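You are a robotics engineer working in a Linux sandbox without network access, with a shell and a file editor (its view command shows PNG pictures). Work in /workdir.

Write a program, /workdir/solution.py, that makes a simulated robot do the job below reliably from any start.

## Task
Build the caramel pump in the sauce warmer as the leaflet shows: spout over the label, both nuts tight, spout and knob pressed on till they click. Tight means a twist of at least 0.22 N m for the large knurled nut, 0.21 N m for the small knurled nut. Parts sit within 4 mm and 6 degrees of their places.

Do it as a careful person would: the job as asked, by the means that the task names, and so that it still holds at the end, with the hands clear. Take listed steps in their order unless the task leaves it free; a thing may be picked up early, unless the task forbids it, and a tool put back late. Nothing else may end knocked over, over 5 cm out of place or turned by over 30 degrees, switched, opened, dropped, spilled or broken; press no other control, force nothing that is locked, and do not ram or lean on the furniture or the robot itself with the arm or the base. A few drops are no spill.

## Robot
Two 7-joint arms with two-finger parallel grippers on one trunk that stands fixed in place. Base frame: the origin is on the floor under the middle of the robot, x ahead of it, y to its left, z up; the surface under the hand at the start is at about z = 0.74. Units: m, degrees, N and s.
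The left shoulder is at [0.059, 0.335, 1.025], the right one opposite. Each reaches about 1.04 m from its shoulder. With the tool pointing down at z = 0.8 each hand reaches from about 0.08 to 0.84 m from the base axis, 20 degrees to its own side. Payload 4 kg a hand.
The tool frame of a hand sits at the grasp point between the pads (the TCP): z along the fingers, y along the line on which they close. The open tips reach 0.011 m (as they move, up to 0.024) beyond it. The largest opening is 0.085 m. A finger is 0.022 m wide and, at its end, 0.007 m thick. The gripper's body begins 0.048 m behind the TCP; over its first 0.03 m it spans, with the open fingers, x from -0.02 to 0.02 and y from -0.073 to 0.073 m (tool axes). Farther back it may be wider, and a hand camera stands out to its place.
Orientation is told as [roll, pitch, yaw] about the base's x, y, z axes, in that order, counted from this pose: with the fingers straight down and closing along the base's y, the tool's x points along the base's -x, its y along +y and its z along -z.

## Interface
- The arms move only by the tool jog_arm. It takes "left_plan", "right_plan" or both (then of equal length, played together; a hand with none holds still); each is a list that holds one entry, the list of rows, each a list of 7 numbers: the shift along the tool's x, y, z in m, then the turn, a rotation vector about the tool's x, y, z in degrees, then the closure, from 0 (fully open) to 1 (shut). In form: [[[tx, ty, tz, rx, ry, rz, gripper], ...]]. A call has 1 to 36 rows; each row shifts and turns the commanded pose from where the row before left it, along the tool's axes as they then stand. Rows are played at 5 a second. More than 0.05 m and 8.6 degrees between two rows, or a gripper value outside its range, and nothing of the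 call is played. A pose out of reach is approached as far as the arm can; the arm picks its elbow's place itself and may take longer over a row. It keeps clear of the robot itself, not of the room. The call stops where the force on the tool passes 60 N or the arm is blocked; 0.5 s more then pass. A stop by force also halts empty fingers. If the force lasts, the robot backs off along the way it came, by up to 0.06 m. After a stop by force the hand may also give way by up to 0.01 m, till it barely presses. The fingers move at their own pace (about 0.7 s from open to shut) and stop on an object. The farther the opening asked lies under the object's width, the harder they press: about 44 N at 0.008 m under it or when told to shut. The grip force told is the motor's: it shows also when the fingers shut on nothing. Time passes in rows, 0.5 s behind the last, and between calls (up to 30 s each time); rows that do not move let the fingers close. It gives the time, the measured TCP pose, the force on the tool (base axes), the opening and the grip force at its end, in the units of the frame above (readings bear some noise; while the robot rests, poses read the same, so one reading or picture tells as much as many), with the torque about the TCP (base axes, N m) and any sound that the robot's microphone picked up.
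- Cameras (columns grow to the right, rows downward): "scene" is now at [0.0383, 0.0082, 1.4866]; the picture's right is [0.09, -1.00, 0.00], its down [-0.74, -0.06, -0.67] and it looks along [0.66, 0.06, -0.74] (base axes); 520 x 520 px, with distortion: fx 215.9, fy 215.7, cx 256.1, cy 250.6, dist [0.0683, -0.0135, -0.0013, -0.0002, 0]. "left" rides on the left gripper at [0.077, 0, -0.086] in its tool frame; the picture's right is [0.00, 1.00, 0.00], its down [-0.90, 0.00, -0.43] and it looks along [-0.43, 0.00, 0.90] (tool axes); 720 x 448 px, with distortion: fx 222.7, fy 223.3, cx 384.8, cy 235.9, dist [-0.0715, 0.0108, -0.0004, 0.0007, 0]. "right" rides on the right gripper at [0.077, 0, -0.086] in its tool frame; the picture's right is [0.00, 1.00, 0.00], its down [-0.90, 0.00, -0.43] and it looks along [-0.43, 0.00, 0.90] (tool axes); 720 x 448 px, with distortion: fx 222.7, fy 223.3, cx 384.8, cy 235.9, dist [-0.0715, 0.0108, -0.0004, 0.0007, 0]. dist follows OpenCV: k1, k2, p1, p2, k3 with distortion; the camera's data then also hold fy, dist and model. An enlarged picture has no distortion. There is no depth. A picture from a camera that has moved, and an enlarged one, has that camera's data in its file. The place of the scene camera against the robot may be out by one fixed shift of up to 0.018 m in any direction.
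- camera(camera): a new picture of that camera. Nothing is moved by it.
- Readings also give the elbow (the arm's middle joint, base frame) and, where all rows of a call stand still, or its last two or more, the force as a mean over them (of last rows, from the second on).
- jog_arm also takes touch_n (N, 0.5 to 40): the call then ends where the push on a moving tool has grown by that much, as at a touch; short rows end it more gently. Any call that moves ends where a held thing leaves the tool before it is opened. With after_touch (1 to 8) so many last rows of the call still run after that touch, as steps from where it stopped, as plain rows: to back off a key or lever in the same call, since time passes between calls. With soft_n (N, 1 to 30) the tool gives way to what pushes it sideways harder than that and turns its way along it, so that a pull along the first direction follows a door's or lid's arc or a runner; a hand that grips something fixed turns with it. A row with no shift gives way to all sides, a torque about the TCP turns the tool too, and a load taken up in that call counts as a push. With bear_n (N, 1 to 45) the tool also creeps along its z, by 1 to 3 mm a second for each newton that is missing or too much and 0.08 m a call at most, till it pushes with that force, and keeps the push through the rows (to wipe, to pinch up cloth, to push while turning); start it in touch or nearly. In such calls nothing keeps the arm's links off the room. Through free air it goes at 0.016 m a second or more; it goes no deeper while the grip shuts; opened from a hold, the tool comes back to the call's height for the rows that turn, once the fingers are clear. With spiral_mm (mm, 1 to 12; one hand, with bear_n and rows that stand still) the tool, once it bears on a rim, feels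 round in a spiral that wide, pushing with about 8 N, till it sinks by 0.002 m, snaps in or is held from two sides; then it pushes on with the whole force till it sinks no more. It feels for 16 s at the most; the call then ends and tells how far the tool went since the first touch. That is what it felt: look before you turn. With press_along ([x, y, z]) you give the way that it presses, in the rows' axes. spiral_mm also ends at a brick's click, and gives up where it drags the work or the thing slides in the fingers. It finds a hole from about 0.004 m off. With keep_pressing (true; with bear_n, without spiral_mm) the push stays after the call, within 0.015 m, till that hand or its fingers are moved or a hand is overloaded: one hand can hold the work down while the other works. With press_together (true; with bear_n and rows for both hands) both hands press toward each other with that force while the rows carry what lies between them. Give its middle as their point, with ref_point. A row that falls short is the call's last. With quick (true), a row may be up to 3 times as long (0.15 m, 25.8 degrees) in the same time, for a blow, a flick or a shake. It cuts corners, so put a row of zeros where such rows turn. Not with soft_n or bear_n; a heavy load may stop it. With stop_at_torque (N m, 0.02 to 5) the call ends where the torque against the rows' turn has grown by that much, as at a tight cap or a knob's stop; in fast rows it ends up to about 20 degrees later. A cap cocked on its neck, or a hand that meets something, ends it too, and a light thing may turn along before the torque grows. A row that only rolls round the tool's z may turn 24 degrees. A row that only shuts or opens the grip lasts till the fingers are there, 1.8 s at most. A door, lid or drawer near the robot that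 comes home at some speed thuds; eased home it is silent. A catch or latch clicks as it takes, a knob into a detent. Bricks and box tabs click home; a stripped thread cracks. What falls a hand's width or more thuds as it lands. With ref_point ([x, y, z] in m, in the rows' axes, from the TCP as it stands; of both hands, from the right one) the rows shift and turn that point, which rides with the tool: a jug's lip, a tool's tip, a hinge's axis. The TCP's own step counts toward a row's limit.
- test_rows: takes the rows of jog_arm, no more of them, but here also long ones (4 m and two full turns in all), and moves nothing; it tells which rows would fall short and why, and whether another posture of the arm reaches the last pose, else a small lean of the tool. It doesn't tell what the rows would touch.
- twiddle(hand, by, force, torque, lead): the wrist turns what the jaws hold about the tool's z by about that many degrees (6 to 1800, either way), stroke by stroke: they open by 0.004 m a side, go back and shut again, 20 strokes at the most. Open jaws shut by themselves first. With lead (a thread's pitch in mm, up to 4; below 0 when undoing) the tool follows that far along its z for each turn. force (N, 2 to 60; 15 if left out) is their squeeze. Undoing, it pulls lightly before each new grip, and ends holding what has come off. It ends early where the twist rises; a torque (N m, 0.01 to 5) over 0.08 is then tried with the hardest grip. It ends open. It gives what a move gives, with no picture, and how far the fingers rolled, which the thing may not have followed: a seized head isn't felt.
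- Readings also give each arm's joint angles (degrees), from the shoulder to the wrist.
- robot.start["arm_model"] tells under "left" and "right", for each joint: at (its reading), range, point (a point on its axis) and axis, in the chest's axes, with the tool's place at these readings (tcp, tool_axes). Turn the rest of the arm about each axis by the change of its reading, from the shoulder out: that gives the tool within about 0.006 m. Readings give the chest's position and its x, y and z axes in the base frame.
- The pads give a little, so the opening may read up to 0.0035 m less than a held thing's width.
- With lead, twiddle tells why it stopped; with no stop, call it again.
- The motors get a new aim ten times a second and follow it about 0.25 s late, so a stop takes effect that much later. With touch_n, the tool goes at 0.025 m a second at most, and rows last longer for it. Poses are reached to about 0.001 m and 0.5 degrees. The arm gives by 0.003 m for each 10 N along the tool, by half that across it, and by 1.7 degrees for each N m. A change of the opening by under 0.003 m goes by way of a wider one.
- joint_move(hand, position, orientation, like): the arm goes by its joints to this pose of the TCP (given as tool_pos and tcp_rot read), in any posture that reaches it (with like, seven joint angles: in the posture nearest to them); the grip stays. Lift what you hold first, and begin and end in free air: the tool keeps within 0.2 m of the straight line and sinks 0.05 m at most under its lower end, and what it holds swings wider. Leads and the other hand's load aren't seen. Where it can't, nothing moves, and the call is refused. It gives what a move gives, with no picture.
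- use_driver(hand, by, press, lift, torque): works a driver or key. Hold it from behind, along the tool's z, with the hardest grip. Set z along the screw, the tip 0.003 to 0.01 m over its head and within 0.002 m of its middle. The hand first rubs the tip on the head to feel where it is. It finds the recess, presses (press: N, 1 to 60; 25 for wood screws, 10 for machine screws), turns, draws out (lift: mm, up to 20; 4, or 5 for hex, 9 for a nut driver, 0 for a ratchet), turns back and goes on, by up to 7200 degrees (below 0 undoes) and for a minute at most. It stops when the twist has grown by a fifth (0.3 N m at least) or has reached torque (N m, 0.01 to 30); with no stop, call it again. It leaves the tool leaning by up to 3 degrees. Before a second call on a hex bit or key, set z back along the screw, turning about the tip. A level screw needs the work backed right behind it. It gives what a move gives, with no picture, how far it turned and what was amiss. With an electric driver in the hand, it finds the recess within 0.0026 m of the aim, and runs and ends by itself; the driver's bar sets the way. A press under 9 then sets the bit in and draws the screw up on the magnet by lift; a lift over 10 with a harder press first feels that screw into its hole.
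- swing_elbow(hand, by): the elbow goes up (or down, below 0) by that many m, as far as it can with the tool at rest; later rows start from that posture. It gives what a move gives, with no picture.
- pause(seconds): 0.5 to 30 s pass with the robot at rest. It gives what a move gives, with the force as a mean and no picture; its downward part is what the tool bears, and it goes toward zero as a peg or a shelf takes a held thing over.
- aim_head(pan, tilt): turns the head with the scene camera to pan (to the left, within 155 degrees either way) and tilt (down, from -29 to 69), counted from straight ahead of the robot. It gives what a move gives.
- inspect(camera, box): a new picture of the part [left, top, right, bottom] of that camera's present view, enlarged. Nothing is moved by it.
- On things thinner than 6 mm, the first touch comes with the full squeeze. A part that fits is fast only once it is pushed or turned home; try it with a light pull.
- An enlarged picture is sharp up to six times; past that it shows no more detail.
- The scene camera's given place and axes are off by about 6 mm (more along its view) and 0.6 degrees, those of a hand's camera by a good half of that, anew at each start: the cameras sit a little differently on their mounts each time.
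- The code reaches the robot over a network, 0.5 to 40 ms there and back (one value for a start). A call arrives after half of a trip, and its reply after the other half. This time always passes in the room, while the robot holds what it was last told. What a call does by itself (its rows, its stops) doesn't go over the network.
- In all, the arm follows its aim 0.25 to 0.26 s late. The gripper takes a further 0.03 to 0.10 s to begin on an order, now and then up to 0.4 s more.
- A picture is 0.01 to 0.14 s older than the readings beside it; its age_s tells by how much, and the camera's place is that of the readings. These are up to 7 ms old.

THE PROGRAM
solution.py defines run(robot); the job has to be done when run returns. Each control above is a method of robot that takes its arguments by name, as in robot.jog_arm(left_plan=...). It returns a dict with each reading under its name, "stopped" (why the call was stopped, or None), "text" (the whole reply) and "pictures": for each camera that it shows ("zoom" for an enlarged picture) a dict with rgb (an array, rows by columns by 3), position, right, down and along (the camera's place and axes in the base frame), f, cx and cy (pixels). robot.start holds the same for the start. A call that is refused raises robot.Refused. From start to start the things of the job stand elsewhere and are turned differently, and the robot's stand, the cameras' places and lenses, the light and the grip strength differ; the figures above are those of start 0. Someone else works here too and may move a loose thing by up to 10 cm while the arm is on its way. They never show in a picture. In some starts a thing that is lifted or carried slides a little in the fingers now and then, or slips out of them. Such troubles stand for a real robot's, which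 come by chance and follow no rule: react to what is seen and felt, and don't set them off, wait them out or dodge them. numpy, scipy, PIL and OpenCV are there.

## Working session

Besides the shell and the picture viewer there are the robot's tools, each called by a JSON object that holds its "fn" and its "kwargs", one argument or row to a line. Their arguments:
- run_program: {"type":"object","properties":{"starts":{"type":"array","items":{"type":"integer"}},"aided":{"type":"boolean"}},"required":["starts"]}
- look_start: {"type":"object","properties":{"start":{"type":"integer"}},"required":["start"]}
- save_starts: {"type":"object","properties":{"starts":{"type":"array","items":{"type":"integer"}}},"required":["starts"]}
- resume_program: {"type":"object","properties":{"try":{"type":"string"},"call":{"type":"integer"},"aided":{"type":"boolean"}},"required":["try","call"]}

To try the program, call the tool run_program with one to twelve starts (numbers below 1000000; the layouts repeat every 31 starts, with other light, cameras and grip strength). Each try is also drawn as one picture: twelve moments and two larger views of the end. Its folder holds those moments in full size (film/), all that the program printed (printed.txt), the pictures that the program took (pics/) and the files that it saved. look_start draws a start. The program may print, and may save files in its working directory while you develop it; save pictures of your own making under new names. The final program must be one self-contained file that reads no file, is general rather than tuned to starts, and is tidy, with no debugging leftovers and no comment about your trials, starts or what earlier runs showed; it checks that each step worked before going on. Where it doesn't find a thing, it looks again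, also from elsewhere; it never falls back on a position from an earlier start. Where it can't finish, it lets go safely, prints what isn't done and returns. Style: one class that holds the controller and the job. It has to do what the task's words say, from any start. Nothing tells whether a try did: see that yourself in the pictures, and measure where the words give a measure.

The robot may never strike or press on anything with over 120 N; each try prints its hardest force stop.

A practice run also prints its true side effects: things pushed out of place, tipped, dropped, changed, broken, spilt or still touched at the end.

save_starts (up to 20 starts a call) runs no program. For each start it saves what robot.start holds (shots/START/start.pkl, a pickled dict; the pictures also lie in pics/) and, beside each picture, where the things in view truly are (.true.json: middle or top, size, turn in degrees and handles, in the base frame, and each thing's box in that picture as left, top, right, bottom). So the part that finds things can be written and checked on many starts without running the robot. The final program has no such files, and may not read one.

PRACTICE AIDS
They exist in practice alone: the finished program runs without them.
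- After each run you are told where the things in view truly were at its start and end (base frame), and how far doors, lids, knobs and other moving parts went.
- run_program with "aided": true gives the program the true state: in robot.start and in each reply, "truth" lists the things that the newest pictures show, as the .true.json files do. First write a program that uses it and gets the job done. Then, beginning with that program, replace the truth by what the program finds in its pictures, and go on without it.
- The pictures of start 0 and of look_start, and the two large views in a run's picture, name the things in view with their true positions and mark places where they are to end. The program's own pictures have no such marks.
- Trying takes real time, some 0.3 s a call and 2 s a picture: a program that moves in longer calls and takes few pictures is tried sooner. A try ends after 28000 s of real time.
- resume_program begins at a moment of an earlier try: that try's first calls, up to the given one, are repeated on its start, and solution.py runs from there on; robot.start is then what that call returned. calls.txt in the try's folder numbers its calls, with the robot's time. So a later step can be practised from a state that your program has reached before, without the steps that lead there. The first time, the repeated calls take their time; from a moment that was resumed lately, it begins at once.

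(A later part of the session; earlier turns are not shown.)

```bash
cd /workdir && cat src/40_finding.py src/50_planning.py
```

```text
    # ----------------------------------------------------------------------------- finding

    def look(self, hand, points, distance=0.2, slope=0, bearing=0, margin=0.04):
        """A view of these points from that far, that much off the vertical and from that side,
        or from as near to this as the arm can; None if it gets to no such place."""
        target = (points.min(0) + points.max(0)) / 2
        outward = target - SHOULDER * [1, SIDE[hand], 1]
        leans, sides, backs = grid((0, 10, -10, 20, 30), (0, 20, -20, 45, -45), (0, 0.04, 0.08, 0.14)).T
        heading = np.degrees(np.arctan2(outward[1], outward[0])) - SIDE[hand] * bearing + sides
        axes = (turn(heading[:, None] * Z) @ turn(-(slope + 12 + leans)[:, None] * Y)
                @ turn(180 * Z) @ FINGERS_DOWN)
        eyes = target - (distance + backs)[:, None] * (axes @ turn(-12 * Y) @ Z)
        poses = frame(eyes - axes @ CAMERA_MOUNT[:3, 3], axes)
        outer = np.vstack([self.hand_points, self.finger_points(self.gap(hand))])
        costs = np.abs(leans) / 10 + np.abs(sides) / 40 + backs / 0.03 + self.strain(hand, shifted(poses, 0.02 * Z))
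        costs[self.clearance(self.height_map(0.02), place(poses, outer)) < 0.02] = np.inf
        for pose in poses[np.argsort(costs)[:min(4, np.isfinite(costs).sum())]]:
            if self.travel(hand, pose):
                return self.snap(hand, points, margin)
        return None

    def look_either(self, points, *where, **how):
        """The same with the hand in use if the points are near enough, else with the nearer."""
        def far(hand):
            return norm(points.mean(0) - SHOULDER * [1, SIDE[hand], 1]) - 0.1 * (hand == self.active)
        for hand in sorted(HANDS, key=far):
            view = self.look(hand, points, *where, **how)
            if view:
                return [view]
        return []

    def overview(self, shift=0.0):
        """Views of the whole work area from well above the tallest thing."""
        views = []
        for hand, lanes in (('left', (0.42, 0.12)), ('right', (-0.5, -0.2))):
            for y, rows in zip(lanes, ((0.40, 0.62, 0.84), (0.84, 0.62, 0.40))):
                for x in rows:
                    axes = turn((-12 if x < 0.7 else -18) * Y) @ turn(180 * Z) @ FINGERS_DOWN
                    eye = np.array([min(x, 0.8) - abs(shift) / 2, y + shift, 1.17])
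                    if self.travel(hand, frame(eye - axes @ CAMERA_MOUNT[:3, 3], axes)):
                        tile = [x, y, TABLE] + grid((-0.16, 0.16), (-0.24, 0.24), [0])
                        views.append(self.snap(hand, tile, 0))
        return views

    def take_stock(self, names, views):
        """Search the views for each of these things in turn; True if all of them are plain."""
        ratings = []
        for name in names:
            self.things[name].pose = None
        for thing in (self.things[name] for name in names):
            for rests in (thing.rests if thing.may_lie else thing.rests[:1], thing.rests):
                thing.leads = self.search(thing, views, rests)
                thing.rating = thing.leads[0].rating if thing.leads else 0
                if thing.rating > SURE or len(rests) == len(thing.rests):
                    break
            thing.pose = thing.leads[0].pose if thing.leads else None
            ratings.append(thing.rating)
        return min(ratings) > LIKELY

    def calibrate(self, views):
        """Learn how each camera really sits on its hand, from the warmer seen from all round, and
        return these close views."""
        warmer, taken = self.things['warmer'], []
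        for hand, play in (('right', (5, 5, 0.1, 0.05, 0.05, 2)), ('left', (0.2, 0.2, 0.1, 0.05, 0.05, 0.1))):
            top = place(warmer.pose, warmer.edges[:, :3])
            close = [self.look(hand, top, *where, margin=0.012) for where in
                     ((0.2, 0, -75), (0.28, 0, 75), (0.17, 0, 0), (0.22, 38, 55))]
            close = [view for view in close if view]
            if len(close) < 3:
                raise RuntimeError('the warmer could not be seen from close by')
            own = close + [view for view in views if view.hand == hand]
            for reach in (8 * MM, 3 * MM, 1.5 * MM):
                warmer.pose = self.fit(warmer, warmer.pose, own, play, reach, calibrate=True)
            if self.rate(warmer, warmer.pose[None], close)[0] < 0.25:
                raise RuntimeError('the warmer was not recognised')
            taken += close
        return taken

    def find_label(self, views):
        """Turn the warmer's frame so that its label is at the low end of x."""
        warmer, shares = self.things['warmer'], []
        label = grid([-101], range(-40, 41, 8), range(25, 56, 6)) * MM
        ends = [warmer.pose, warmer.pose @ frame(rotation=turn(180 * Z))]
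        for pose in ends:
            points, brown = place(pose, label), []
            for view in views:
                if dot(self.camera(view)[:3, 3] - points[0], pose[:3, 0]) < -0.05:
                    pixels = self.project(view, points[self.unhidden(warmer, view, points)])[0].astype(int)
                    brown += list(self.maps(view)[CHANNELS.index('brown'), pixels[:, 1], pixels[:, 0]] / 200)
            shares.append(np.mean(brown) if brown else 0.15)
        warmer.pose = ends[np.argmax(shares)]

    def survey(self):
        """Find the table, the furniture on it and all parts."""
        for hand in HANDS:
            self.park(hand, afresh=True)
        for shift in (0.0, 0.07, -0.07):
            views = self.overview(shift)
            for hand in HANDS:
                self.balance(hand, [view for view in views if view.hand == hand])
            self.find_table(views)
            if self.take_stock(('leaflet', 'warmer'), views):
                break
        else:
            raise RuntimeError('the warmer and its leaflet were not found')
        self.take_stock(('well', 'body'), views)
        close = self.calibrate(views)
        self.find_label(views + close)
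        for view in views:
            view.maps, view.explained = None, set()
        self.take_stock([name for name in self.things if name != 'warmer'], views)
        for thing in self.things.values():
            if thing.sites and (thing.rating < SURE or thing.name in BALLS):
                self.locate(thing)
        self.compare_balls()

    def compare_balls(self):
        """Let the two balls change names if their close views fit better that way."""
        balls, leads = [self.things[name] for name in BALLS], []
        sightings = [(ball.pose, ball.views) for ball in balls]
        for ball in balls:
            ball.pose = None
        for ball, (pose, views) in product(balls, sightings):
            self.explain(views[0], ball)
            starts = shifted(pose, grid((-2, 0, 2), (-2, 0, 2), [0]) * MM)
            fits = [self.fit(ball, start, views, self.resting_play(pose)) for start in starts]
            leads.append(max((self.lead(ball, pose, views) for pose in fits), key=lambda lead: lead.rating))
        pairs = (leads[0], leads[3]), (leads[1], leads[2])
        for ball, lead in zip(balls, max(pairs, key=lambda pair: pair[0].rating * pair[1].rating)):
            ball.pose = lead.pose

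    def study(self, thing, pose):
        """Look closely at a place where a thing seems to be; the lead that this gives, if any."""
        for _ in range(2):
            thing.pose, points = pose, place(pose, thing.points)
            views = self.look_either(points, 0.17 + 0.4 * thing.size)
            if not views:
                return None
            self.explain(views[0], thing)
            best = self.lead(thing, self.fit(thing, pose, views, self.resting_play(pose), 3 * MM), views)
            if best.rating < SURE or thing.dropped:
                best = max([best, *self.search(thing, views, near=pose[:3, 3])], key=lambda lead: lead.worth)
            pose = best.pose
            if best.rating < FAINT or norm(place(pose, thing.points).mean(0) - points.mean(0)) < 0.015:
                break
        if best.rating < FAINT:
            return None
        thing.pose, points = pose, place(pose, thing.points)
        around = -self.clearance(self.height_map(0.1 * thing.size, [thing.name]), points * [1, 1, 0])
        if thing.name not in BALLS and (
                max(around, points[:, 2].min()) > TABLE + 0.004 or best.rating < LIKELY):
            views += self.look_either(points, 0.17 + 0.4 * thing.size, 30, 60)
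            self.explain(views[-1], thing)
            best = self.lead(thing, self.fit(thing, pose, views, self.resting_play(pose)), views)
            tilted = self.leaning(thing, pose, views)
            best = tilted if tilted.rating > 1.12 * best.rating and self.leans(thing, tilted.pose) else best
        best.views = views
        return best

    @staticmethod
    def leans(thing, pose):
        return min(between(pose[2, :3], rest[2, :3]) for rest in thing.rests) > 3

    def clues(self, thing):
        """Poses at which to look for a thing: where it was, near there, and then anywhere."""
        if thing.pose is not None:
            thing.last_seen = place(thing.pose, thing.centre[None])[0]
            yield thing.pose
        if thing.last_seen is not None:
            area = thing.last_seen * [1, 1, 0] + grid((-0.13, 0.13), (-0.13, 0.13), [TABLE])
            views = self.look_either(area, 0.4)
            thing.leads = self.search(thing, views)[:2] + thing.leads
        for shift in (None, 0.07, -0.07):
            if shift:
                loose = [name for name in self.things if name not in ('warmer', 'leaflet', *self.built)]
                self.take_stock(loose, self.overview(shift))
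            for _ in range(min(len(thing.leads), 6)):
                lead = thing.leads.pop(0)
                if lead.rating > FAINT:
                    yield lead.pose

    def locate(self, thing):
        """Make sure of where a loose thing lies. A doubtful sighting counts only when no better
        one turns up."""
        tried, best = [], None
        for pose in self.clues(thing):
            centre = place(pose, thing.centre[None])[0]
            if all(norm(centre - earlier) > 0.008 for earlier in tried):
                tried.append(centre)
                lead, thing.pose = self.study(thing, pose), None
                if lead and (best is None or lead.rating > best.rating):
                    best = lead
                if best and best.rating > thing.enough:
                    break
        if best is None:
            thing.pose = None
            raise RuntimeError(f'the {thing.name} was not found')
        thing.pose, thing.views, thing.leads, thing.dropped = best.pose, best.views, [], False
        thing.enough = min(thing.enough, 0.8 * best.rating)

    # ---------------------------------------------------------------------------- planning

    def strain(self, hand, poses):
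        """How awkward these tool poses are for an arm; infinite out of its reach."""
        joints, within = self.joints(hand, poses)
        cost = ((np.maximum(35 - joints[..., 3], 0) / 15) ** 2 + (joints[..., 6] / 130) ** 4
                + (np.maximum(joints[..., 5] - 95, 0) / 15) ** 2 + (joints[..., 4] / 100) ** 2
                + (np.maximum(joints[..., 0] - 35, 0) / 20) ** 2 + (np.maximum(28 - joints[..., 5], 0) / 10) ** 2)
        return np.where(within, cost, np.inf)

    def stop(self, thing, choices, pose, rise, reach=None):
        """A pose where a thing is taken or left: the tool's poses for all its turns and grasps
        there, and their cost for each hand as far as the arm and the bare table decide it."""
        tools = pose @ thing.turns[:, None] @ choices.poses
        lowest = tools[..., 2, 3] + np.einsum('kgi,gni->kgn', tools[..., 2, :3], choices.corners).min(-1)
        possible = (lowest > TABLE + 0.9 * MM) & (tools[..., 2, 2] < 0.2)
        tool, approach = tools[possible], np.broadcast_to(choices.approaches, possible.shape)[possible]
        costs = np.full((2, *possible.shape), np.inf)
        for cost, hand in zip(costs, HANDS):
            needed = [tool, shifted(tool, rise * Z), shifted(backed(tool, approach), 0.025 * Z)]
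            cost[possible] = np.max([self.strain(hand, poses) for poses in needed + ([reach(tool)] if reach else [])], 0)
            cost[possible] += (between(tool[:, :3, 2], -Z) / 28) ** 2
            for failed_hand, failed in self.failed_grasps:
                alike = (norm(tools[..., :3, 3] - failed[:3, 3]) < 0.012) & (dot(tools[..., :3, :3], failed[:3, :3]).min(-1) > 0.95)
                cost += 5 * alike * (hand == failed_hand)
        return SimpleNamespace(pose=pose, tools=tools, costs=costs, checked=False)

    def check_room(self, stop, choices, maps):
        """Add to a stop's costs for what stands in the hand's way there."""
        stop.checked = True
        turns, grips = np.nonzero(np.isfinite(stop.costs).any(0))
        for opening in np.unique(choices.openings[grips]):
            chosen = np.flatnonzero(choices.openings[grips] == opening)
            width = choices.grasps[grips[chosen[0]]].site.width
            fingers = np.float32(np.vstack([self.finger_points(opening), self.finger_points(width)[::3]]))
            for part in np.array_split(chosen, len(chosen) // 300 + 1):
                tools, way = stop.tools[turns[part], grips[part]], choices.approaches[grips[part]]
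                tools = np.float32([backed(tools, share * way) for share in (0, 0.4, 1)])
                tips = self.clearance(maps, place(tools, fingers)).min(1) < 0.8 * MM
                hand = self.clearance(maps, place(tools[::2], np.float32(self.hand_points))).min(1) < 2 * MM
                cost = [12, 8, 3, 1] @ tips[1:] + [12, 8, 3] @ hand[2:]
                stop.costs[:, turns[part], grips[part]] += np.where(tips[0] | hand[1], np.inf, cost)

    def room_maps(self, thing):
        """Height maps of all else, from one that lets the fingers brush by to a roomy one."""
        maps = [self.height_map(margin * MM, [thing.name]) for margin in (0, 1, 3, 7)]
        return np.array([cv2.erode(maps[0], np.ones((3, 3))), *maps])

    def free_spots(self, thing):
        """Bare places on the table: near the thing, between the arms and before each arm."""
        bare = self.height_map(0, [thing.name])[::10, ::10] < TABLE + MM
        spots = MAP_CORNER + 0.01 * np.argwhere(bare)
        room = np.minimum(distance_transform_edt(bare)[bare] * 0.01, self.inside_table(spots) + 0.02)
        room -= 0.5 * thing.size
        wishes = (thing.pose[:2, 3], (0.38, 0), (0.48, 0.25), (0.48, -0.25))
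        return [spots[np.argmin(norm(spots - wish) - 3 * np.minimum(room, 0.075) + (room < 0.025))] for wish in wishes]

    @staticmethod
    def choices(thing):
        """A thing's grasps as arrays, with the corners of the hand that may come lowest in each."""
        if thing.choices is None:
            found = grasps(thing)
            openings = np.array([grasp.site.opening for grasp in found])
            corners = {spot.opening: np.vstack([surface(solid, 1) for solid in finger_solids(spot.opening)
                                                + finger_solids(spot.width)[::5] + HAND_SOLIDS[::3]])
                       for spot in thing.sites}
            thing.choices = SimpleNamespace(
                grasps=found, openings=openings, corners=np.array([corners[opening] for opening in openings]),
                poses=np.array([grasp.pose for grasp in found]), costs=np.array([grasp.cost for grasp in found]),
                approaches=np.array([grasp.approach for grasp in found]),
                firm=np.array([grasp.site.hold == 'firm' for grasp in found]))
        return thing.choices

    def plan(self, thing, goal=None, rise=0.0):
        """The next move that brings a thing to the goal, or else to a bare place: straight there
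        if a grasp suits both ends, or first to the table to be taken anew; None if there is none."""
        choices = self.choices(thing)
        maps = self.room_maps(thing)
        stops = [self.stop(thing, choices, thing.pose, 0.05)]
        if goal is not None:
            stops.append(self.stop(thing, choices, goal, rise))
            stops[1].costs[..., ~choices.firm] = np.inf
        first_relay = len(stops)
        while True:
            ends = np.full(len(stops), np.inf)
            ends[1:2 if goal is not None else None] = 0
            costs = np.array([stop.costs.min(1) for stop in stops])
            costs[first_relay:] += np.array([2 * norm(stop.pose[:2, 3] - thing.pose[:2, 3])
                                             for stop in stops[first_relay:]]).reshape(-1, 1, 1)
            values, switch = ends, np.array([[0.7 * (hand != self.active)] for hand in HANDS])
            for _ in range(4):
                arrivals = costs + values[:, None, None]
                totals = costs + arrivals.min(0) + choices.costs + RELAY_COST
                values = np.minimum(ends, totals.min((1, 2)))
            totals[0] += switch
            path, moves = [0], []
            while np.isfinite(values[0]) and ends[path[-1]] and len(path) < 6:
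                moves.append(np.unravel_index(totals[path[-1]].argmin(), totals.shape[1:]))
                path.append(arrivals[:, moves[-1][0], moves[-1][1]].argmin())
            unchecked = [stops[index] for index in path if not stops[index].checked]
            for stop in unchecked:
                self.check_room(stop, choices, maps)
            if unchecked:
                continue
            if len(stops) > first_relay or values[0] < 3 * RELAY_COST:
                break
            for spot in self.free_spots(thing):
                for rest in thing.rests:
                    sweep = 360 / (thing.symmetry if abs(rest[2, 2]) > 0.99 else 1)
                    stops += [self.stop(thing, choices, frame([*spot, TABLE], turn(yaw * Z)) @ rest, 0.05)
                              for yaw in np.arange(0, sweep, 45)]
        if not moves:
            return None
        hand, index = moves[0]
        take, leave = (thing.turns[stops[i].costs[hand, :, index].argmin()] @ choices.poses[index] for i in path[:2])
        return SimpleNamespace(hand=HANDS[hand], grasp=choices.grasps[index], take=take, leave=leave,
                               end=stops[path[1]].pose, final=not ends[path[1]])

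    def ways_out(self, thing):
        """Short shifts along which a thing is free to slide, those to more room and reach first."""
        ways = 0.04 * turn(np.arange(0, 360, 30)[:, None] * Z) @ X
        points = place(thing.pose, thing.points) + 2 * MM * Z
        room = distance_to(self.obstacles(thing), points + np.multiply.outer((0, 0.3, 0.6, 1), ways)[:, :, None])
        inside, ends = (room == 0).sum(2), points.mean(0) + ways
        merit = (np.minimum(room[-1], 0.05).mean(1) + np.minimum(self.inside_table(ends), 0.08)
                 - np.maximum(norm(np.abs(ends[:, :2]) - SHOULDER[:2]), 0.65))
        return [ways[index] for index in np.argsort(-merit) if inside[:, index].max() == inside[0, index]]

    def touches(self, thing):
        """Tool poses with the fingertips on top of a thing, their costs, and the opening: shut,
        but for a ball, which is cradled between the tips."""
        centre = place(thing.pose, thing.centre[None])[0]
        hulls = [place(thing.pose, hull) for hull in thing.hulls]
        tops = np.array([[*hull.mean(0)[:2], hull[:, 2].max()] for hull in hulls])
        slopes = (-45, -34, -26, -18, -9, 0, 9, 18, 26, 34, 45)
        trials = grid(slopes, slopes, range(0, 360, 30), (-1, 0, 1), np.argsort(norm(tops - centre))[:2])
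        leans, yaws, edges, tops = trials[:, :3] * [1, 1, 0], trials[:, 2:3], trials[:, 3:4], tops[trials[:, 4]]
        axes = turn(leans) @ turn(yaws * Z) @ FINGERS_DOWN
        costs = norm(leans) / 20 + 100 * norm(tops - centre)
        if thing.name in BALLS:
            contacts = (fingertip(0) + 0.33 * thing.size) * Z + 6 * MM * edges * X
            return frame(centre, axes) @ frame(-contacts), costs + np.abs(edges[:, 0]), 0.75 * thing.size
        contacts = fingertip(0) * Z + edges * np.clip(7 * axes[:, 2], -1, 1) * [9.5 * MM, 6.5 * MM, 0]
        return frame(tops, axes) @ frame(-contacts), costs + 2 * edges[:, 0], 0

    def plan_drag(self, thing):
        """A hand, its opening, and its poses from the top of a thing along a way out; it keeps its
        lean or rights itself as it goes."""
        tools, costs, opening = self.touches(thing)
        outer = np.float32(np.vstack([self.hand_points, self.finger_points(opening)]))
        maps = self.room_maps(thing)[:4]
        heights = np.maximum(maps[0], self.height_map(0) - 2 * MM) if opening == 0 else maps[0]
        free = np.concatenate([self.clearance(heights, place(part, outer)) > 0
                               for part in np.array_split(np.float32(tools), 10)])
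        free &= np.isfinite([self.strain(hand, tools) for hand in HANDS]).any(0)
        kept = np.flatnonzero(free)[np.argsort(costs[free])[:300]]
        tools, costs = tools[kept], costs[kept]
        tips, upright = backed(tools, -fingertip(opening))[:, :3, 3], swing(tools[:, :3, 2], -Z)
        for length, way, righting in product((1, 0.5), self.ways_out(thing) if len(kept) else (), (0, 0.8)):
            paths = np.array([frame(tips + share * way, turn(share * righting * upright)) @ frame(-tips) @ tools
                              for share in np.linspace(0, length, 5)])
            tight = self.clearance(maps, place(paths, outer)).min(1) < MM
            totals = np.array([self.strain(hand, np.vstack([paths, shifted(paths[:1], 0.04 * Z)])).max(0) for hand in HANDS])
            totals += costs + np.where(tight[0], np.inf, [12, 8, 3] @ tight[1:])
            if np.isfinite(totals.min()):
                side, index = np.unravel_index(totals.argmin(), totals.shape)
                return HANDS[side], opening, paths[:, index]
        raise RuntimeError(f'no hand gets at the {thing.name}')
```

```bash
cd /workdir && cat src/60_handling.py src/70_job.py; cat dev/log.py
```

```text
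    # ---------------------------------------------------------------------------- handling

    def pick(self, thing, move):
        """Take a thing as planned, after a last look, and lift it."""
        hand, grasp, spot = move.hand, move.grasp, move.grasp.site
        self.opening[hand] = spot.opening
        if not self.travel(hand, backed(thing.pose @ move.take, grasp.approach)):
            self.failed_grasps.append((hand, thing.pose @ move.take))
            return False
        view = self.snap(hand, place(thing.pose, thing.points))
        self.explain(view, thing)
        pose = self.fit(thing, thing.pose, [view] + thing.views, self.resting_play(thing.pose))
        if self.share_seen(thing, pose, view) > 0.5 and self.rate(thing, pose[None], [view])[0] < FAINT:
            print(f'The {thing.name} is no longer where it was.')
            self.follow(hand, [backed(self.aim[hand], 0.02)])
            return False
        thing.pose, tool = pose, pose @ move.take
        reached = (self.settle(hand, backed(tool, grasp.approach), 1.2 * MM)
                   and self.follow(hand, [backed(tool, 3 * MM)], step=0.005, touch_n=6)
                   and self.settle(hand, tool))
        asked = spot.width - 3.5 * MM if spot.hold == 'pinch' else 0
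        thing.least_gap = max(spot.width - 4 * MM, asked + 0.5 * MM)
        if reached:
            self.set_fingers(hand, asked)
        if not reached or not thing.least_gap < self.gap(hand) < spot.width + 3 * MM:
            if not (reached and self.tell_balls_apart(thing, self.gap(hand))):
                print(f'The fingers did not close on the {thing.name}.')
                self.failed_grasps.append((hand, tool))
            self.set_fingers(hand, spot.opening)
            self.follow(hand, [backed(tool, grasp.approach)], step=0.01)
            return False
        move.origin = tool @ np.linalg.inv(move.leave)
        missed = (np.linalg.inv(self.pose(hand)) @ tool)[:3, 3] * [1, 0, 1]
        thing.grip, thing.pose, self.held = frame(missed) @ np.linalg.inv(move.leave), None, thing
        return self.follow(hand, [shifted(tool, 0.02 * Z)], step=0.01)

    def tell_balls_apart(self, thing, width):
        """Let the balls change names if the one between the fingers has the other's width."""
        for other in (self.things[name] for name in BALLS if thing.name in BALLS):
            if other is not thing and other.name not in self.built and abs(width - other.size) < 2 * MM:
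                thing.pose, other.pose = other.pose, thing.pose
                return True
        return False

    def share_seen(self, thing, pose, view):
        points, shown = outline(thing, place(np.linalg.inv(pose), self.camera(view)[None, :3, 3]))
        return self.unhidden(thing, view, place(pose, points[shown])).mean()

    def tool_for(self, pose, height):
        """The tool's pose that holds the held thing in this pose, but with its origin that high."""
        return shifted(pose, (height - pose[2, 3]) * Z) @ np.linalg.inv(self.held.grip)

    def held_height(self, hand):
        return (self.pose(hand) @ self.held.grip)[2, 3]

    def let_go(self, move):
        hand, thing, self.held = move.hand, self.held, None
        thing.pose, self.aim[hand] = self.pose(hand) @ thing.grip, self.pose(hand)
        self.set_fingers(hand, move.grasp.site.opening)
        self.follow(hand, [backed(self.aim[hand], move.grasp.approach)], step=0.01)

    def set_down(self, move, pose):
        """Stand the held thing in this pose, lowering it until it touches."""
        hand, thing, height = move.hand, self.held, pose[2, 3]
        if not self.travel(hand, self.tool_for(pose, height + 0.025)):
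            return False
        if self.follow(hand, [self.tool_for(pose, height + 0.008)], step=0.005, touch_n=3):
            self.follow(hand, [self.tool_for(pose, height - 0.006)], step=0.002, touch_n=3)
        if not self.held:
            return False
        self.let_go(move)
        thing.pose = shifted(pose, (thing.pose - pose)[:3, 3] * [1, 1, 0])
        return True

    def bear(self, hand, force, rows, path=()):
        """Let the hand creep straight down until it pushes with that force, and keep it so."""
        return self.follow(hand, path, 0.004, rows, bear_n=force, press_along=(-self.aim[hand][2, :3]).tolist())

    def drag(self, thing):
        """Draw a thing that no grasp gets at into the open, with a light push on its top."""
        print(f'The {thing.name} cannot be taken where it lies.')
        hand, opening, path = self.plan_drag(thing)
        self.opening[hand], self.failed_grasps = opening, []
        if self.travel(hand, shifted(path[0], 0.03 * Z)) and self.settle(hand, shifted(path[0], 0.008 * Z)):
            self.follow(hand, [shifted(path[0], -0.008 * Z)], step=0.002, touch_n=2)
            path = shifted(path, (self.aim[hand] - path[0])[2, 3] * Z)
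            self.bear(hand, 3, 0, [path[0], path[0], *path])
            self.follow(hand, [shifted(self.aim[hand], 0.04 * Z)], step=0.01)
            drawn = (backed(path[-1], -fingertip(opening)) - backed(path[0], -fingertip(opening)))[:3, 3]
            thing.pose, thing.dropped, thing.may_lie = shifted(thing.pose, 0.8 * drawn), True, True
        self.set_fingers(hand, FULL_OPENING)

    def insert(self, move, step):
        """Bring the held thing over its seat and put it in; try again if it catches on the rim."""
        hand, thing, seat = move.hand, self.held, self.seat(step)
        over_rod = step.part in OVER_THE_ROD
        top = self.rod_tip()[2] if over_rod else step.entry
        if not self.travel(hand, self.tool_for(seat, top + 0.02)):
            self.failed_grasps.append((hand, move.end @ move.leave))
            return False
        for nudge in ((0, 0, 0), (1, 1, 0), (-1, -1, 0), (1, -1, 0), (-1, 1, 0)):
            pose = shifted(seat, np.array(nudge) * 1.1 * MM)
            if self.lower(hand, step, pose, over_rod):
                self.let_go(move)
                return True
            if not self.held:
                return False
            print(f'The {thing.name} did not go in.')
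            if not self.follow(hand, [shifted(self.pose(hand), (top + 0.015 - self.held_height(hand)) * Z)], step=0.008):
                return False
        return False

    def lower(self, hand, step, pose, over_rod):
        """One try at putting the held thing in; True if it got to where it is to be let go."""
        if over_rod:
            tip = self.rod_tip()
            threaded = shifted(pose, (tip - pose[:3, 3]) * [1, 1, 0] * (step.part == 'large nut'))
            if not (self.settle(hand, self.tool_for(threaded, tip[2] + 0.006))
                    and self.follow(hand, [self.tool_for(threaded, step.entry + 0.012)], step=0.005, touch_n=5)):
                return False
        if not (self.follow(hand, [self.tool_for(pose, step.entry + 0.006)], step=0.005, touch_n=4)
                and self.settle(hand, self.tool_for(pose, step.entry + 0.003), 0.45 * MM)):
            return False
        if step.seat < step.release:
            self.follow(hand, [self.tool_for(pose, step.release + MM)], step=0.003, touch_n=3)
            return self.held and self.held_height(hand) < step.release + 0.005
        self.snapped = False
        for force in (5, 8, 14, 20) if step.pressed else (5, 7, 7):
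            before = self.held_height(hand)
            self.bear(hand, force, int(np.clip((before - step.seat) / 0.0028 + 5, 8, 28)))
            if not self.held:
                return False
            height = self.held_height(hand)
            if self.snapped if step.pressed else abs(height - step.seat) < 0.0025:
                return True
            if height < step.seat - 0.005 or (height > step.entry - 0.003 and force > 5):
                return False
        return height < step.seat + 0.01 and not step.pressed

    def bring(self, thing, step=None):
        """One move of a thing toward its seat, or out of the way; True once it is there."""
        self.locate(thing)
        goal, rise = None, 0
        if step and not self.leans(thing, thing.pose):
            goal = shifted(self.seat(step), (step.release - step.seat) * Z)
            rise = (self.rod_tip()[2] if step.part in OVER_THE_ROD else step.entry) + 0.025 - step.release
        move = self.plan(thing, goal, rise)
        if move is None or len(self.failed_grasps) > 3:
            self.drag(thing)
            return False
        try:
            if not self.pick(thing, move):
                return False
            if goal is not None and move.final:
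                return self.insert(move, step)
            return self.set_down(move, move.end) and not step
        finally:
            if self.held and not self.set_down(move, move.origin) and self.held:
                self.follow(move.hand, [self.tool_for(self.pose(move.hand) @ thing.grip, TABLE)], step=0.005, touch_n=3)
                if self.held:
                    self.let_go(move)

    # ----------------------------------------------------------------------------- the job

    def rod_tip(self):
        return place(self.things['plunger'].pose, 88 * MM * Z[None])[0]

    def seat(self, step):
        """The pose in which a part is to end."""
        base = self.things[step.base].pose
        if step.base == 'plunger':
            origin = self.rod_tip()
        else:
            origin = place(base, np.array([[step.offset, 0, step.entry - base[2, 3]]]))[0]
        lengthwise = (base if step.base in ('well', 'body') else self.things['warmer'].pose)[:3, 0]
        lengthwise = lengthwise * np.sign(dot(lengthwise, self.things['warmer'].pose[:3, 0]))
        return frame([*origin[:2], step.seat], turn(np.degrees(np.arctan2(lengthwise[1], lengthwise[0])) * Z))

    def clear(self, support):
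        """Take away whatever loose part lies on or in a thing."""
        for thing in self.others(support):
            if not thing.sites or thing.name in self.built or support.pose is None:
                continue
            foot = place(thing.pose, thing.centre[None])[0] * [1, 1, 0]
            rest = [name for name in self.things if name != support.name]
            over = -self.clearance(self.height_map(0, rest), foot[None]) > TABLE + MM
            if over and place(thing.pose, thing.points)[:, 2].min() > TABLE + 0.005:
                if not any(self.bring(thing) for _ in range(6)):
                    raise RuntimeError(f'the {thing.name} could not be taken off the {support.name}')

    def review(self, step, height):
        """Look at the pump from above and from the side; True if the step's part is that high."""
        thing, seat = self.things[step.part], self.seat(step)
        seat[2, 3] = height
        thing.pose = seat
        target = place(seat, thing.points)
        target[:, 2] = np.maximum(target[:, 2], TABLE + 0.08)
        views = sum((self.look_either(target, 0.17 + 0.3 * thing.size, *side, margin=0.06)
                     for side in ((0, 0), (40, 55))), [])
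        for view in views:
            self.maps(view)[CHANNELS.index('table')] = 200
        for name in {later.base for later in STEPS[STEPS.index(step) + 1:]} & {*self.built} - {step.part}:
            base, sway = self.things[name], 1.5 if name == 'plunger' else 0.1
            base.pose = self.fit(base, base.pose, views, (1, 1, 0.1, sway, sway, 0.7), 2.5 * MM, np.zeros(3))
        if thing.name in GLINTS:
            return any(self.shows_in_tube(step, view) for view in views[:1])
        poses = np.array([self.fit(thing, shifted(seat, rise * MM * Z), views, (1.2, 1.2, 0.1, 0.1, 0.1, 2))
                          for rise in (0, 6, 10, 14)])
        felt_home = step.pressed or step.part == 'plunger'
        ratings = self.rate(thing, poses, views) * [2 if felt_home else 1.1, 1, 1, 1]
        thing.pose = poses[ratings.argmax()]
        return ratings.argmax() == 0 and ratings[0] > 0.2

    def shows_in_tube(self, step, view):
        """Whether a part deep in a tube shows from above, by its glint against the tube's wall."""
        radius, bore, contrast = GLINTS[step.part]
        seat, top = self.seat(step), self.things[step.part].points[:, 2].max()
        around = (turn(np.arange(0, 360, 15)[:, None] * Z) @ X)[:, None]
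        grey = cv2.GaussianBlur(np.float32(view.sharp).mean(2), (0, 0), 1)

        def brightest(radii, height):
            points = place(seat, around * np.array(radii)[:, None] * MM + height * Z)
            pixels = np.float32((self.project(view, points)[0] + 0.5) * view.zoom - 0.5)
            return cv2.remap(grey, pixels, None, cv2.INTER_LINEAR).max(1)

        wall = brightest([bore], (step.entry - step.seat + top) / 2)
        return np.percentile(brightest(radius + spread(-2, 2, 0.5), top), 75) > contrast * np.median(wall)

    def tighten(self, step):
        """Screw a nut down until the twist is reached."""
        nut = self.things[step.part]
        choices, seat = self.choices(nut), self.seat(step)

        def upright(tools):
            axes = turn(swing(tools[..., :3, 2], -Z)) @ tools[..., :3, :3]
            return frame(seat[:3, 3] + (fingertip(nut.sites[0].width) + 2 * MM) * Z, axes)

        stop = self.stop(nut, choices, seat, 0, upright)
        self.check_room(stop, choices, self.room_maps(nut))
        costs = stop.costs + choices.costs + np.array([0.7 * (hand != self.active) for hand in HANDS])[:, None, None]
        if np.isinf(costs.min()):
            raise RuntimeError(f'no hand reaches the {nut.name} from above')
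        side, which, index = np.unravel_index(costs.argmin(), costs.shape)
        hand, grasp, tool = HANDS[side], choices.grasps[index], stop.tools[which, index]
        self.opening[hand] = grasp.site.opening
        if not self.travel(hand, backed(tool, grasp.approach)):
            self.failed_grasps.append((hand, tool))
            return False
        tight = False
        if self.follow(hand, [backed(tool, 0.004)], step=0.005, touch_n=6) and self.settle(hand, upright(tool)):
            roll = self.readings[f'{hand}_joint angles'][6]
            for _ in range(4):
                tight = 'rose to the torque' in str(self.call(
                    'twiddle', hand=hand, by=1800, lead=NUT_PITCH, torque=NUT_TORQUE)['stopped'])
                self.aim[hand] = self.pose(hand)
                if tight:
                    break
                self.settle(hand, frame(upright(tool)[:3, 3] - 3 * MM * Z, self.aim[hand][:3, :3]), 2 * MM)
            rolled = SIDE[hand] * (self.readings[f'{hand}_joint angles'][6] - roll)
            self.follow(hand, [upright(tool) @ frame(rotation=turn(angle * Z)) for angle in spread(rolled, 0, 8)])
        self.follow(hand, [backed(tool, 0.004), backed(tool, grasp.approach)], step=0.008)
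        return tight and self.review(step, NUT_TIGHT)

    def install(self, step):
        thing = self.things[step.part]
        self.clear(thing)
        for _ in range(10):
            if self.bring(thing, step):
                if self.review(step, step.seat):
                    break
                print(f'The {thing.name} does not sit in its place.')
        else:
            raise RuntimeError(f'the {thing.name} would not go into its place')
        self.built.append(thing.name)
        self.failed_grasps = []

    def build(self):
        undone = [step.part for step in STEPS]
        try:
            self.survey()
            self.clear(self.things['warmer'])
            for step in STEPS:
                self.install(step)
                if 'nut' in step.part and not any(self.tighten(step) for _ in range(3)):
                    raise RuntimeError(f'the {step.part} did not come tight')
                undone.remove(step.part)
            print('The pump is built.')
        except (RuntimeError, self.robot.Refused) as trouble:
            print(f'Stopped, as {trouble}. Not done: {", ".join(undone)}.')
        if self.active:
            self.park(self.active)


def run(robot):
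    PumpBuilder(robot).build()


# ======================================================================= development wrapper
import sys,pickle,time,traceback,os
np.set_printoptions(suppress=True,precision=1,linewidth=200)
TN={'well':'sauce well','body':'pump body','large ball':'large valve ball','small ball':'small valve ball','spring':'pump spring','plunger':'pump plunger','cover':'pump cover','first collar':'portion collar','second collar':'portion collar','large nut':'large knurled nut','small nut':'small knurled nut','spout':'pump spout','knob':'brown pump knob','drying board':'drying board','leaflet':'leaflet'}
CFG={}
class Done(Exception): pass
class Dev(PumpBuilder):
    peeked=None;n=0;truth=();nv=0;depth=0
    def say(s,*a): print(f'{s.n} {s.readings["time_s"]:.0f}s',*a)
    def call(s,control,**k):
        s.n+=1
        if s.readings['time_s']>CFG.get('limit',1400): raise Done
        r=super().call(control,**k)
        if r.get('truth'): s.truth=r['truth']
        if control!='inspect' and (r.get('stopped') or r.get('heard') or any('reach' in x for x in r)):
            s.say('  !',control,{a:b for a,b in k.items() if 'plan' not in a and a!='press_along'},str(r.get('stopped'))[:90],r.get('heard') or '',[x for x in r if 'reach' in x] or '',sys._getframe(2).f_code.co_name)
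        s.trace.write(repr((s.n,control,sys._getframe(2).f_code.co_name,{a:b for a,b in k.items() if 'plan' not in a},{a:b for a,b in r.items() if a in('time_s','stopped','heard') or s.active and a.startswith(s.active)}))+'\n')
        return r
    def err(s,t,pose=None):
        pose=t.pose if pose is None else pose
        l=[x for x in s.truth if x['name']==TN.get(t.name)]
        if pose is None or not l: return '-'
        c=place(pose,t.centre[None])[0];x=min(l,key=lambda x:norm(c-x['centre']))
        o=f"err{(c-x['centre'])*1e3} tilt {between(pose[:3,2],Z):.1f}/{x['tilt']}"
        if t.name in('well','body','cover'): o+=f" yaw{(np.degrees(np.arctan2(pose[1,0],pose[0,0]))-x['yaw'])%180-90:.1f}"
        return o
    def snap(s,hand,points,margin=0.03):
        v=super().snap(hand,points,margin);s.nv+=1
        tag=[];f=sys._getframe(1)
        while f and len(tag)<5: tag.append(f.f_code.co_name);f=f.f_back
        d={k:x for k,x in vars(v).items() if k not in('rgb','maps','sharp')}
        pickle.dump(dict(n=s.n,tag=tag,view=d,png=cv2.imencode('.png',v.sharp)[1],poses={n:t.pose for n,t in s.things.items()},held=s.held and s.held.name,grip=s.held and s.held.grip,
            tool=s.pose(hand),mount_error=dict(s.mount_error),cast=dict(s.cast),truth=s.truth,built=list(s.built),points=points.mean(0),sides=s.table_sides),s.dump);s.dump.flush()
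        return v
    def take_stock(s,names,views):
        ok=super().take_stock(names,views)
        if len(names)>2 or not ok: s.say('stock',' '.join(f"{n[0]+n[-3:]}:{100*s.things[n].rating:.0f}" for n in names))
        return ok
    def calibrate(s,views):
        out=super().calibrate(views);w=s.things['warmer'].pose
        s.say('calib',w[:3,3]*1e3,angles(w[:3,:3]),*[f"{e[:3,3]*1e3}{angles(e[:3,:3])*10}" for e in s.mount_error.values()]);return out
    def study(s,t,pose):
        ok=super().study(t,pose)
        s.say('study',t.name,bool(ok),*((f'{ok.rating:.2f} v{len(ok.views)} moved {norm(place(ok.pose-pose,t.centre[None])[0])*1e3:.0f}',s.err(t,ok.pose)) if ok else (pose[:3,3]*1e3,s.err(t,pose))));return ok
    def plan(s,t,goal=None,rise=0.):
        t0=time.process_time();m=super().plan(t,goal,rise)
        if m is None: s.say('plan',t.name,None);return None
        a,b=t.pose@m.take,m.end@m.leave
        s.say('plan',t.name,m.hand,'final' if m.final else 'relay',m.end[:3,3]*1e3,f'tilt {between(a[:3,2],-Z):.0f}>{between(b[:3,2],-Z):.0f} pad',m.grasp.site.centre*1e3,f'{time.process_time()-t0:.0f}s');return m
    def plan_drag(s,t):
        h,o,p=super().plan_drag(t);tool=p[0];way=(p[-1]-p[0])[:3,3];s.say('drag',t.name,h,tool[:3,3]*1e3,f'tilt {between(tool[:3,2],-Z):.0f}',way*1e3);return h,o,p
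    def compare_balls(s):
        a=s.things['large ball'].pose;super().compare_balls();s.say('balls swapped',norm((a-s.things['large ball'].pose)[:3,3])>.01,*[s.err(s.things[b]) for b in BALLS])
    def pick(s,t,m):
        ok=super().pick(t,m);s.say('pick',t.name,ok,f'gap {s.gap(m.hand)*1e3:.1f}','');return ok
    def insert(s,m,step):
        s.m=m;return super().insert(m,step)
    def lower(s,hand,step,pose,over_rod):
        if CFG.get('peek',1) and s.peeked is not s.held.grip:
            t=s.held;s.peeked=t.grip;s.snap(hand,place(s.pose(hand)@t.grip,t.points));s.say('inhand',s.err(t,s.pose(hand)@t.grip))
        ok=super().lower(hand,step,pose,over_rod);s.say('lower',step.part,ok,f'h-seat {(s.held_height(hand)-step.seat)*1e3:.1f}' if s.held else 'lost',s.readings[hand+'_wrist_force']);return ok
    def rate(s,*a):
        s.last_ratings=super().rate(*a);return s.last_ratings
    def set_down(s,m,pose):
        ok=super().set_down(m,pose);s.say('set_down',ok);return ok
    def review(s,step,h):
        s.last_ratings=0*Z;ok=super().review(step,h);t=s.things[step.part]
        s.say('review',t.name,ok,(s.last_ratings[:6]*100).round(),s.err(t),*[f'|{n} {s.err(s.things[n])}' for n in('body','plunger') if n in s.built]);return ok
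    def travel(s,hand,goal):
        ok=super().travel(hand,goal)
        if not ok: s.say('  travel failed',sys._getframe(1).f_code.co_name,hand,goal[:3,3]*1e3,s.joints(hand,goal)[0].round(),s.readings[hand+'_joint angles'])
        return ok
    def survey(s):
        if 'resume' not in CFG: return super().survey()
        d=pickle.load(open(CFG['resume'],'rb'))
        for n,x in d.pop('things').items(): vars(s.things[n]).update(x)
        vars(s).update(d);s.skip=list(s.built)
    skip=()
    def install(s,step):
        if step.part in s.skip: return
        d={k:v for k,v in vars(s).items() if k in('aim','opening','lens','mount_error','cast','table_sides','built','active','n')}
        d['things']={n:{k:getattr(t,k) for k in('pose','last_seen','leads','enough','may_lie')} for n,t in s.things.items()}
        pickle.dump(d,open(f'state_{s.n}.pkl','wb'));s.say('=====',step.part,f'cpu {time.process_time()-s.t0:.0f}')
        if step.part==CFG.get('until'): raise Done
        if step.part=='small ball' and CFG.get('peek',1):
            for st in STEPS[2:4]:
                p=place(s.seat(st),s.things[st.part].points);p[:,2]=TABLE+.08;s.look_either(p,.175,margin=.06)
        super().install(step)
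    def tighten(s,step):
        if step.part in s.skip: return True
        ok=super().tighten(step);s.say('tighten',ok);return ok
def run(robot):
    out=sys.stdout;sys.stdout=open('log.txt','w',buffering=1)
    c=Dev(robot);c.dump=open('views.pk','wb');c.trace=open('trace.txt','w',buffering=1);c.t0=time.process_time()
    try: c.build()
    except Done: pass
    except Exception: traceback.print_exc(file=sys.stdout)
    c.say('end',f'cpu {time.process_time()-c.t0:.0f}',c.nv,'pics');sys.stdout=out
    print(open('log.txt').read()[-200:])
```

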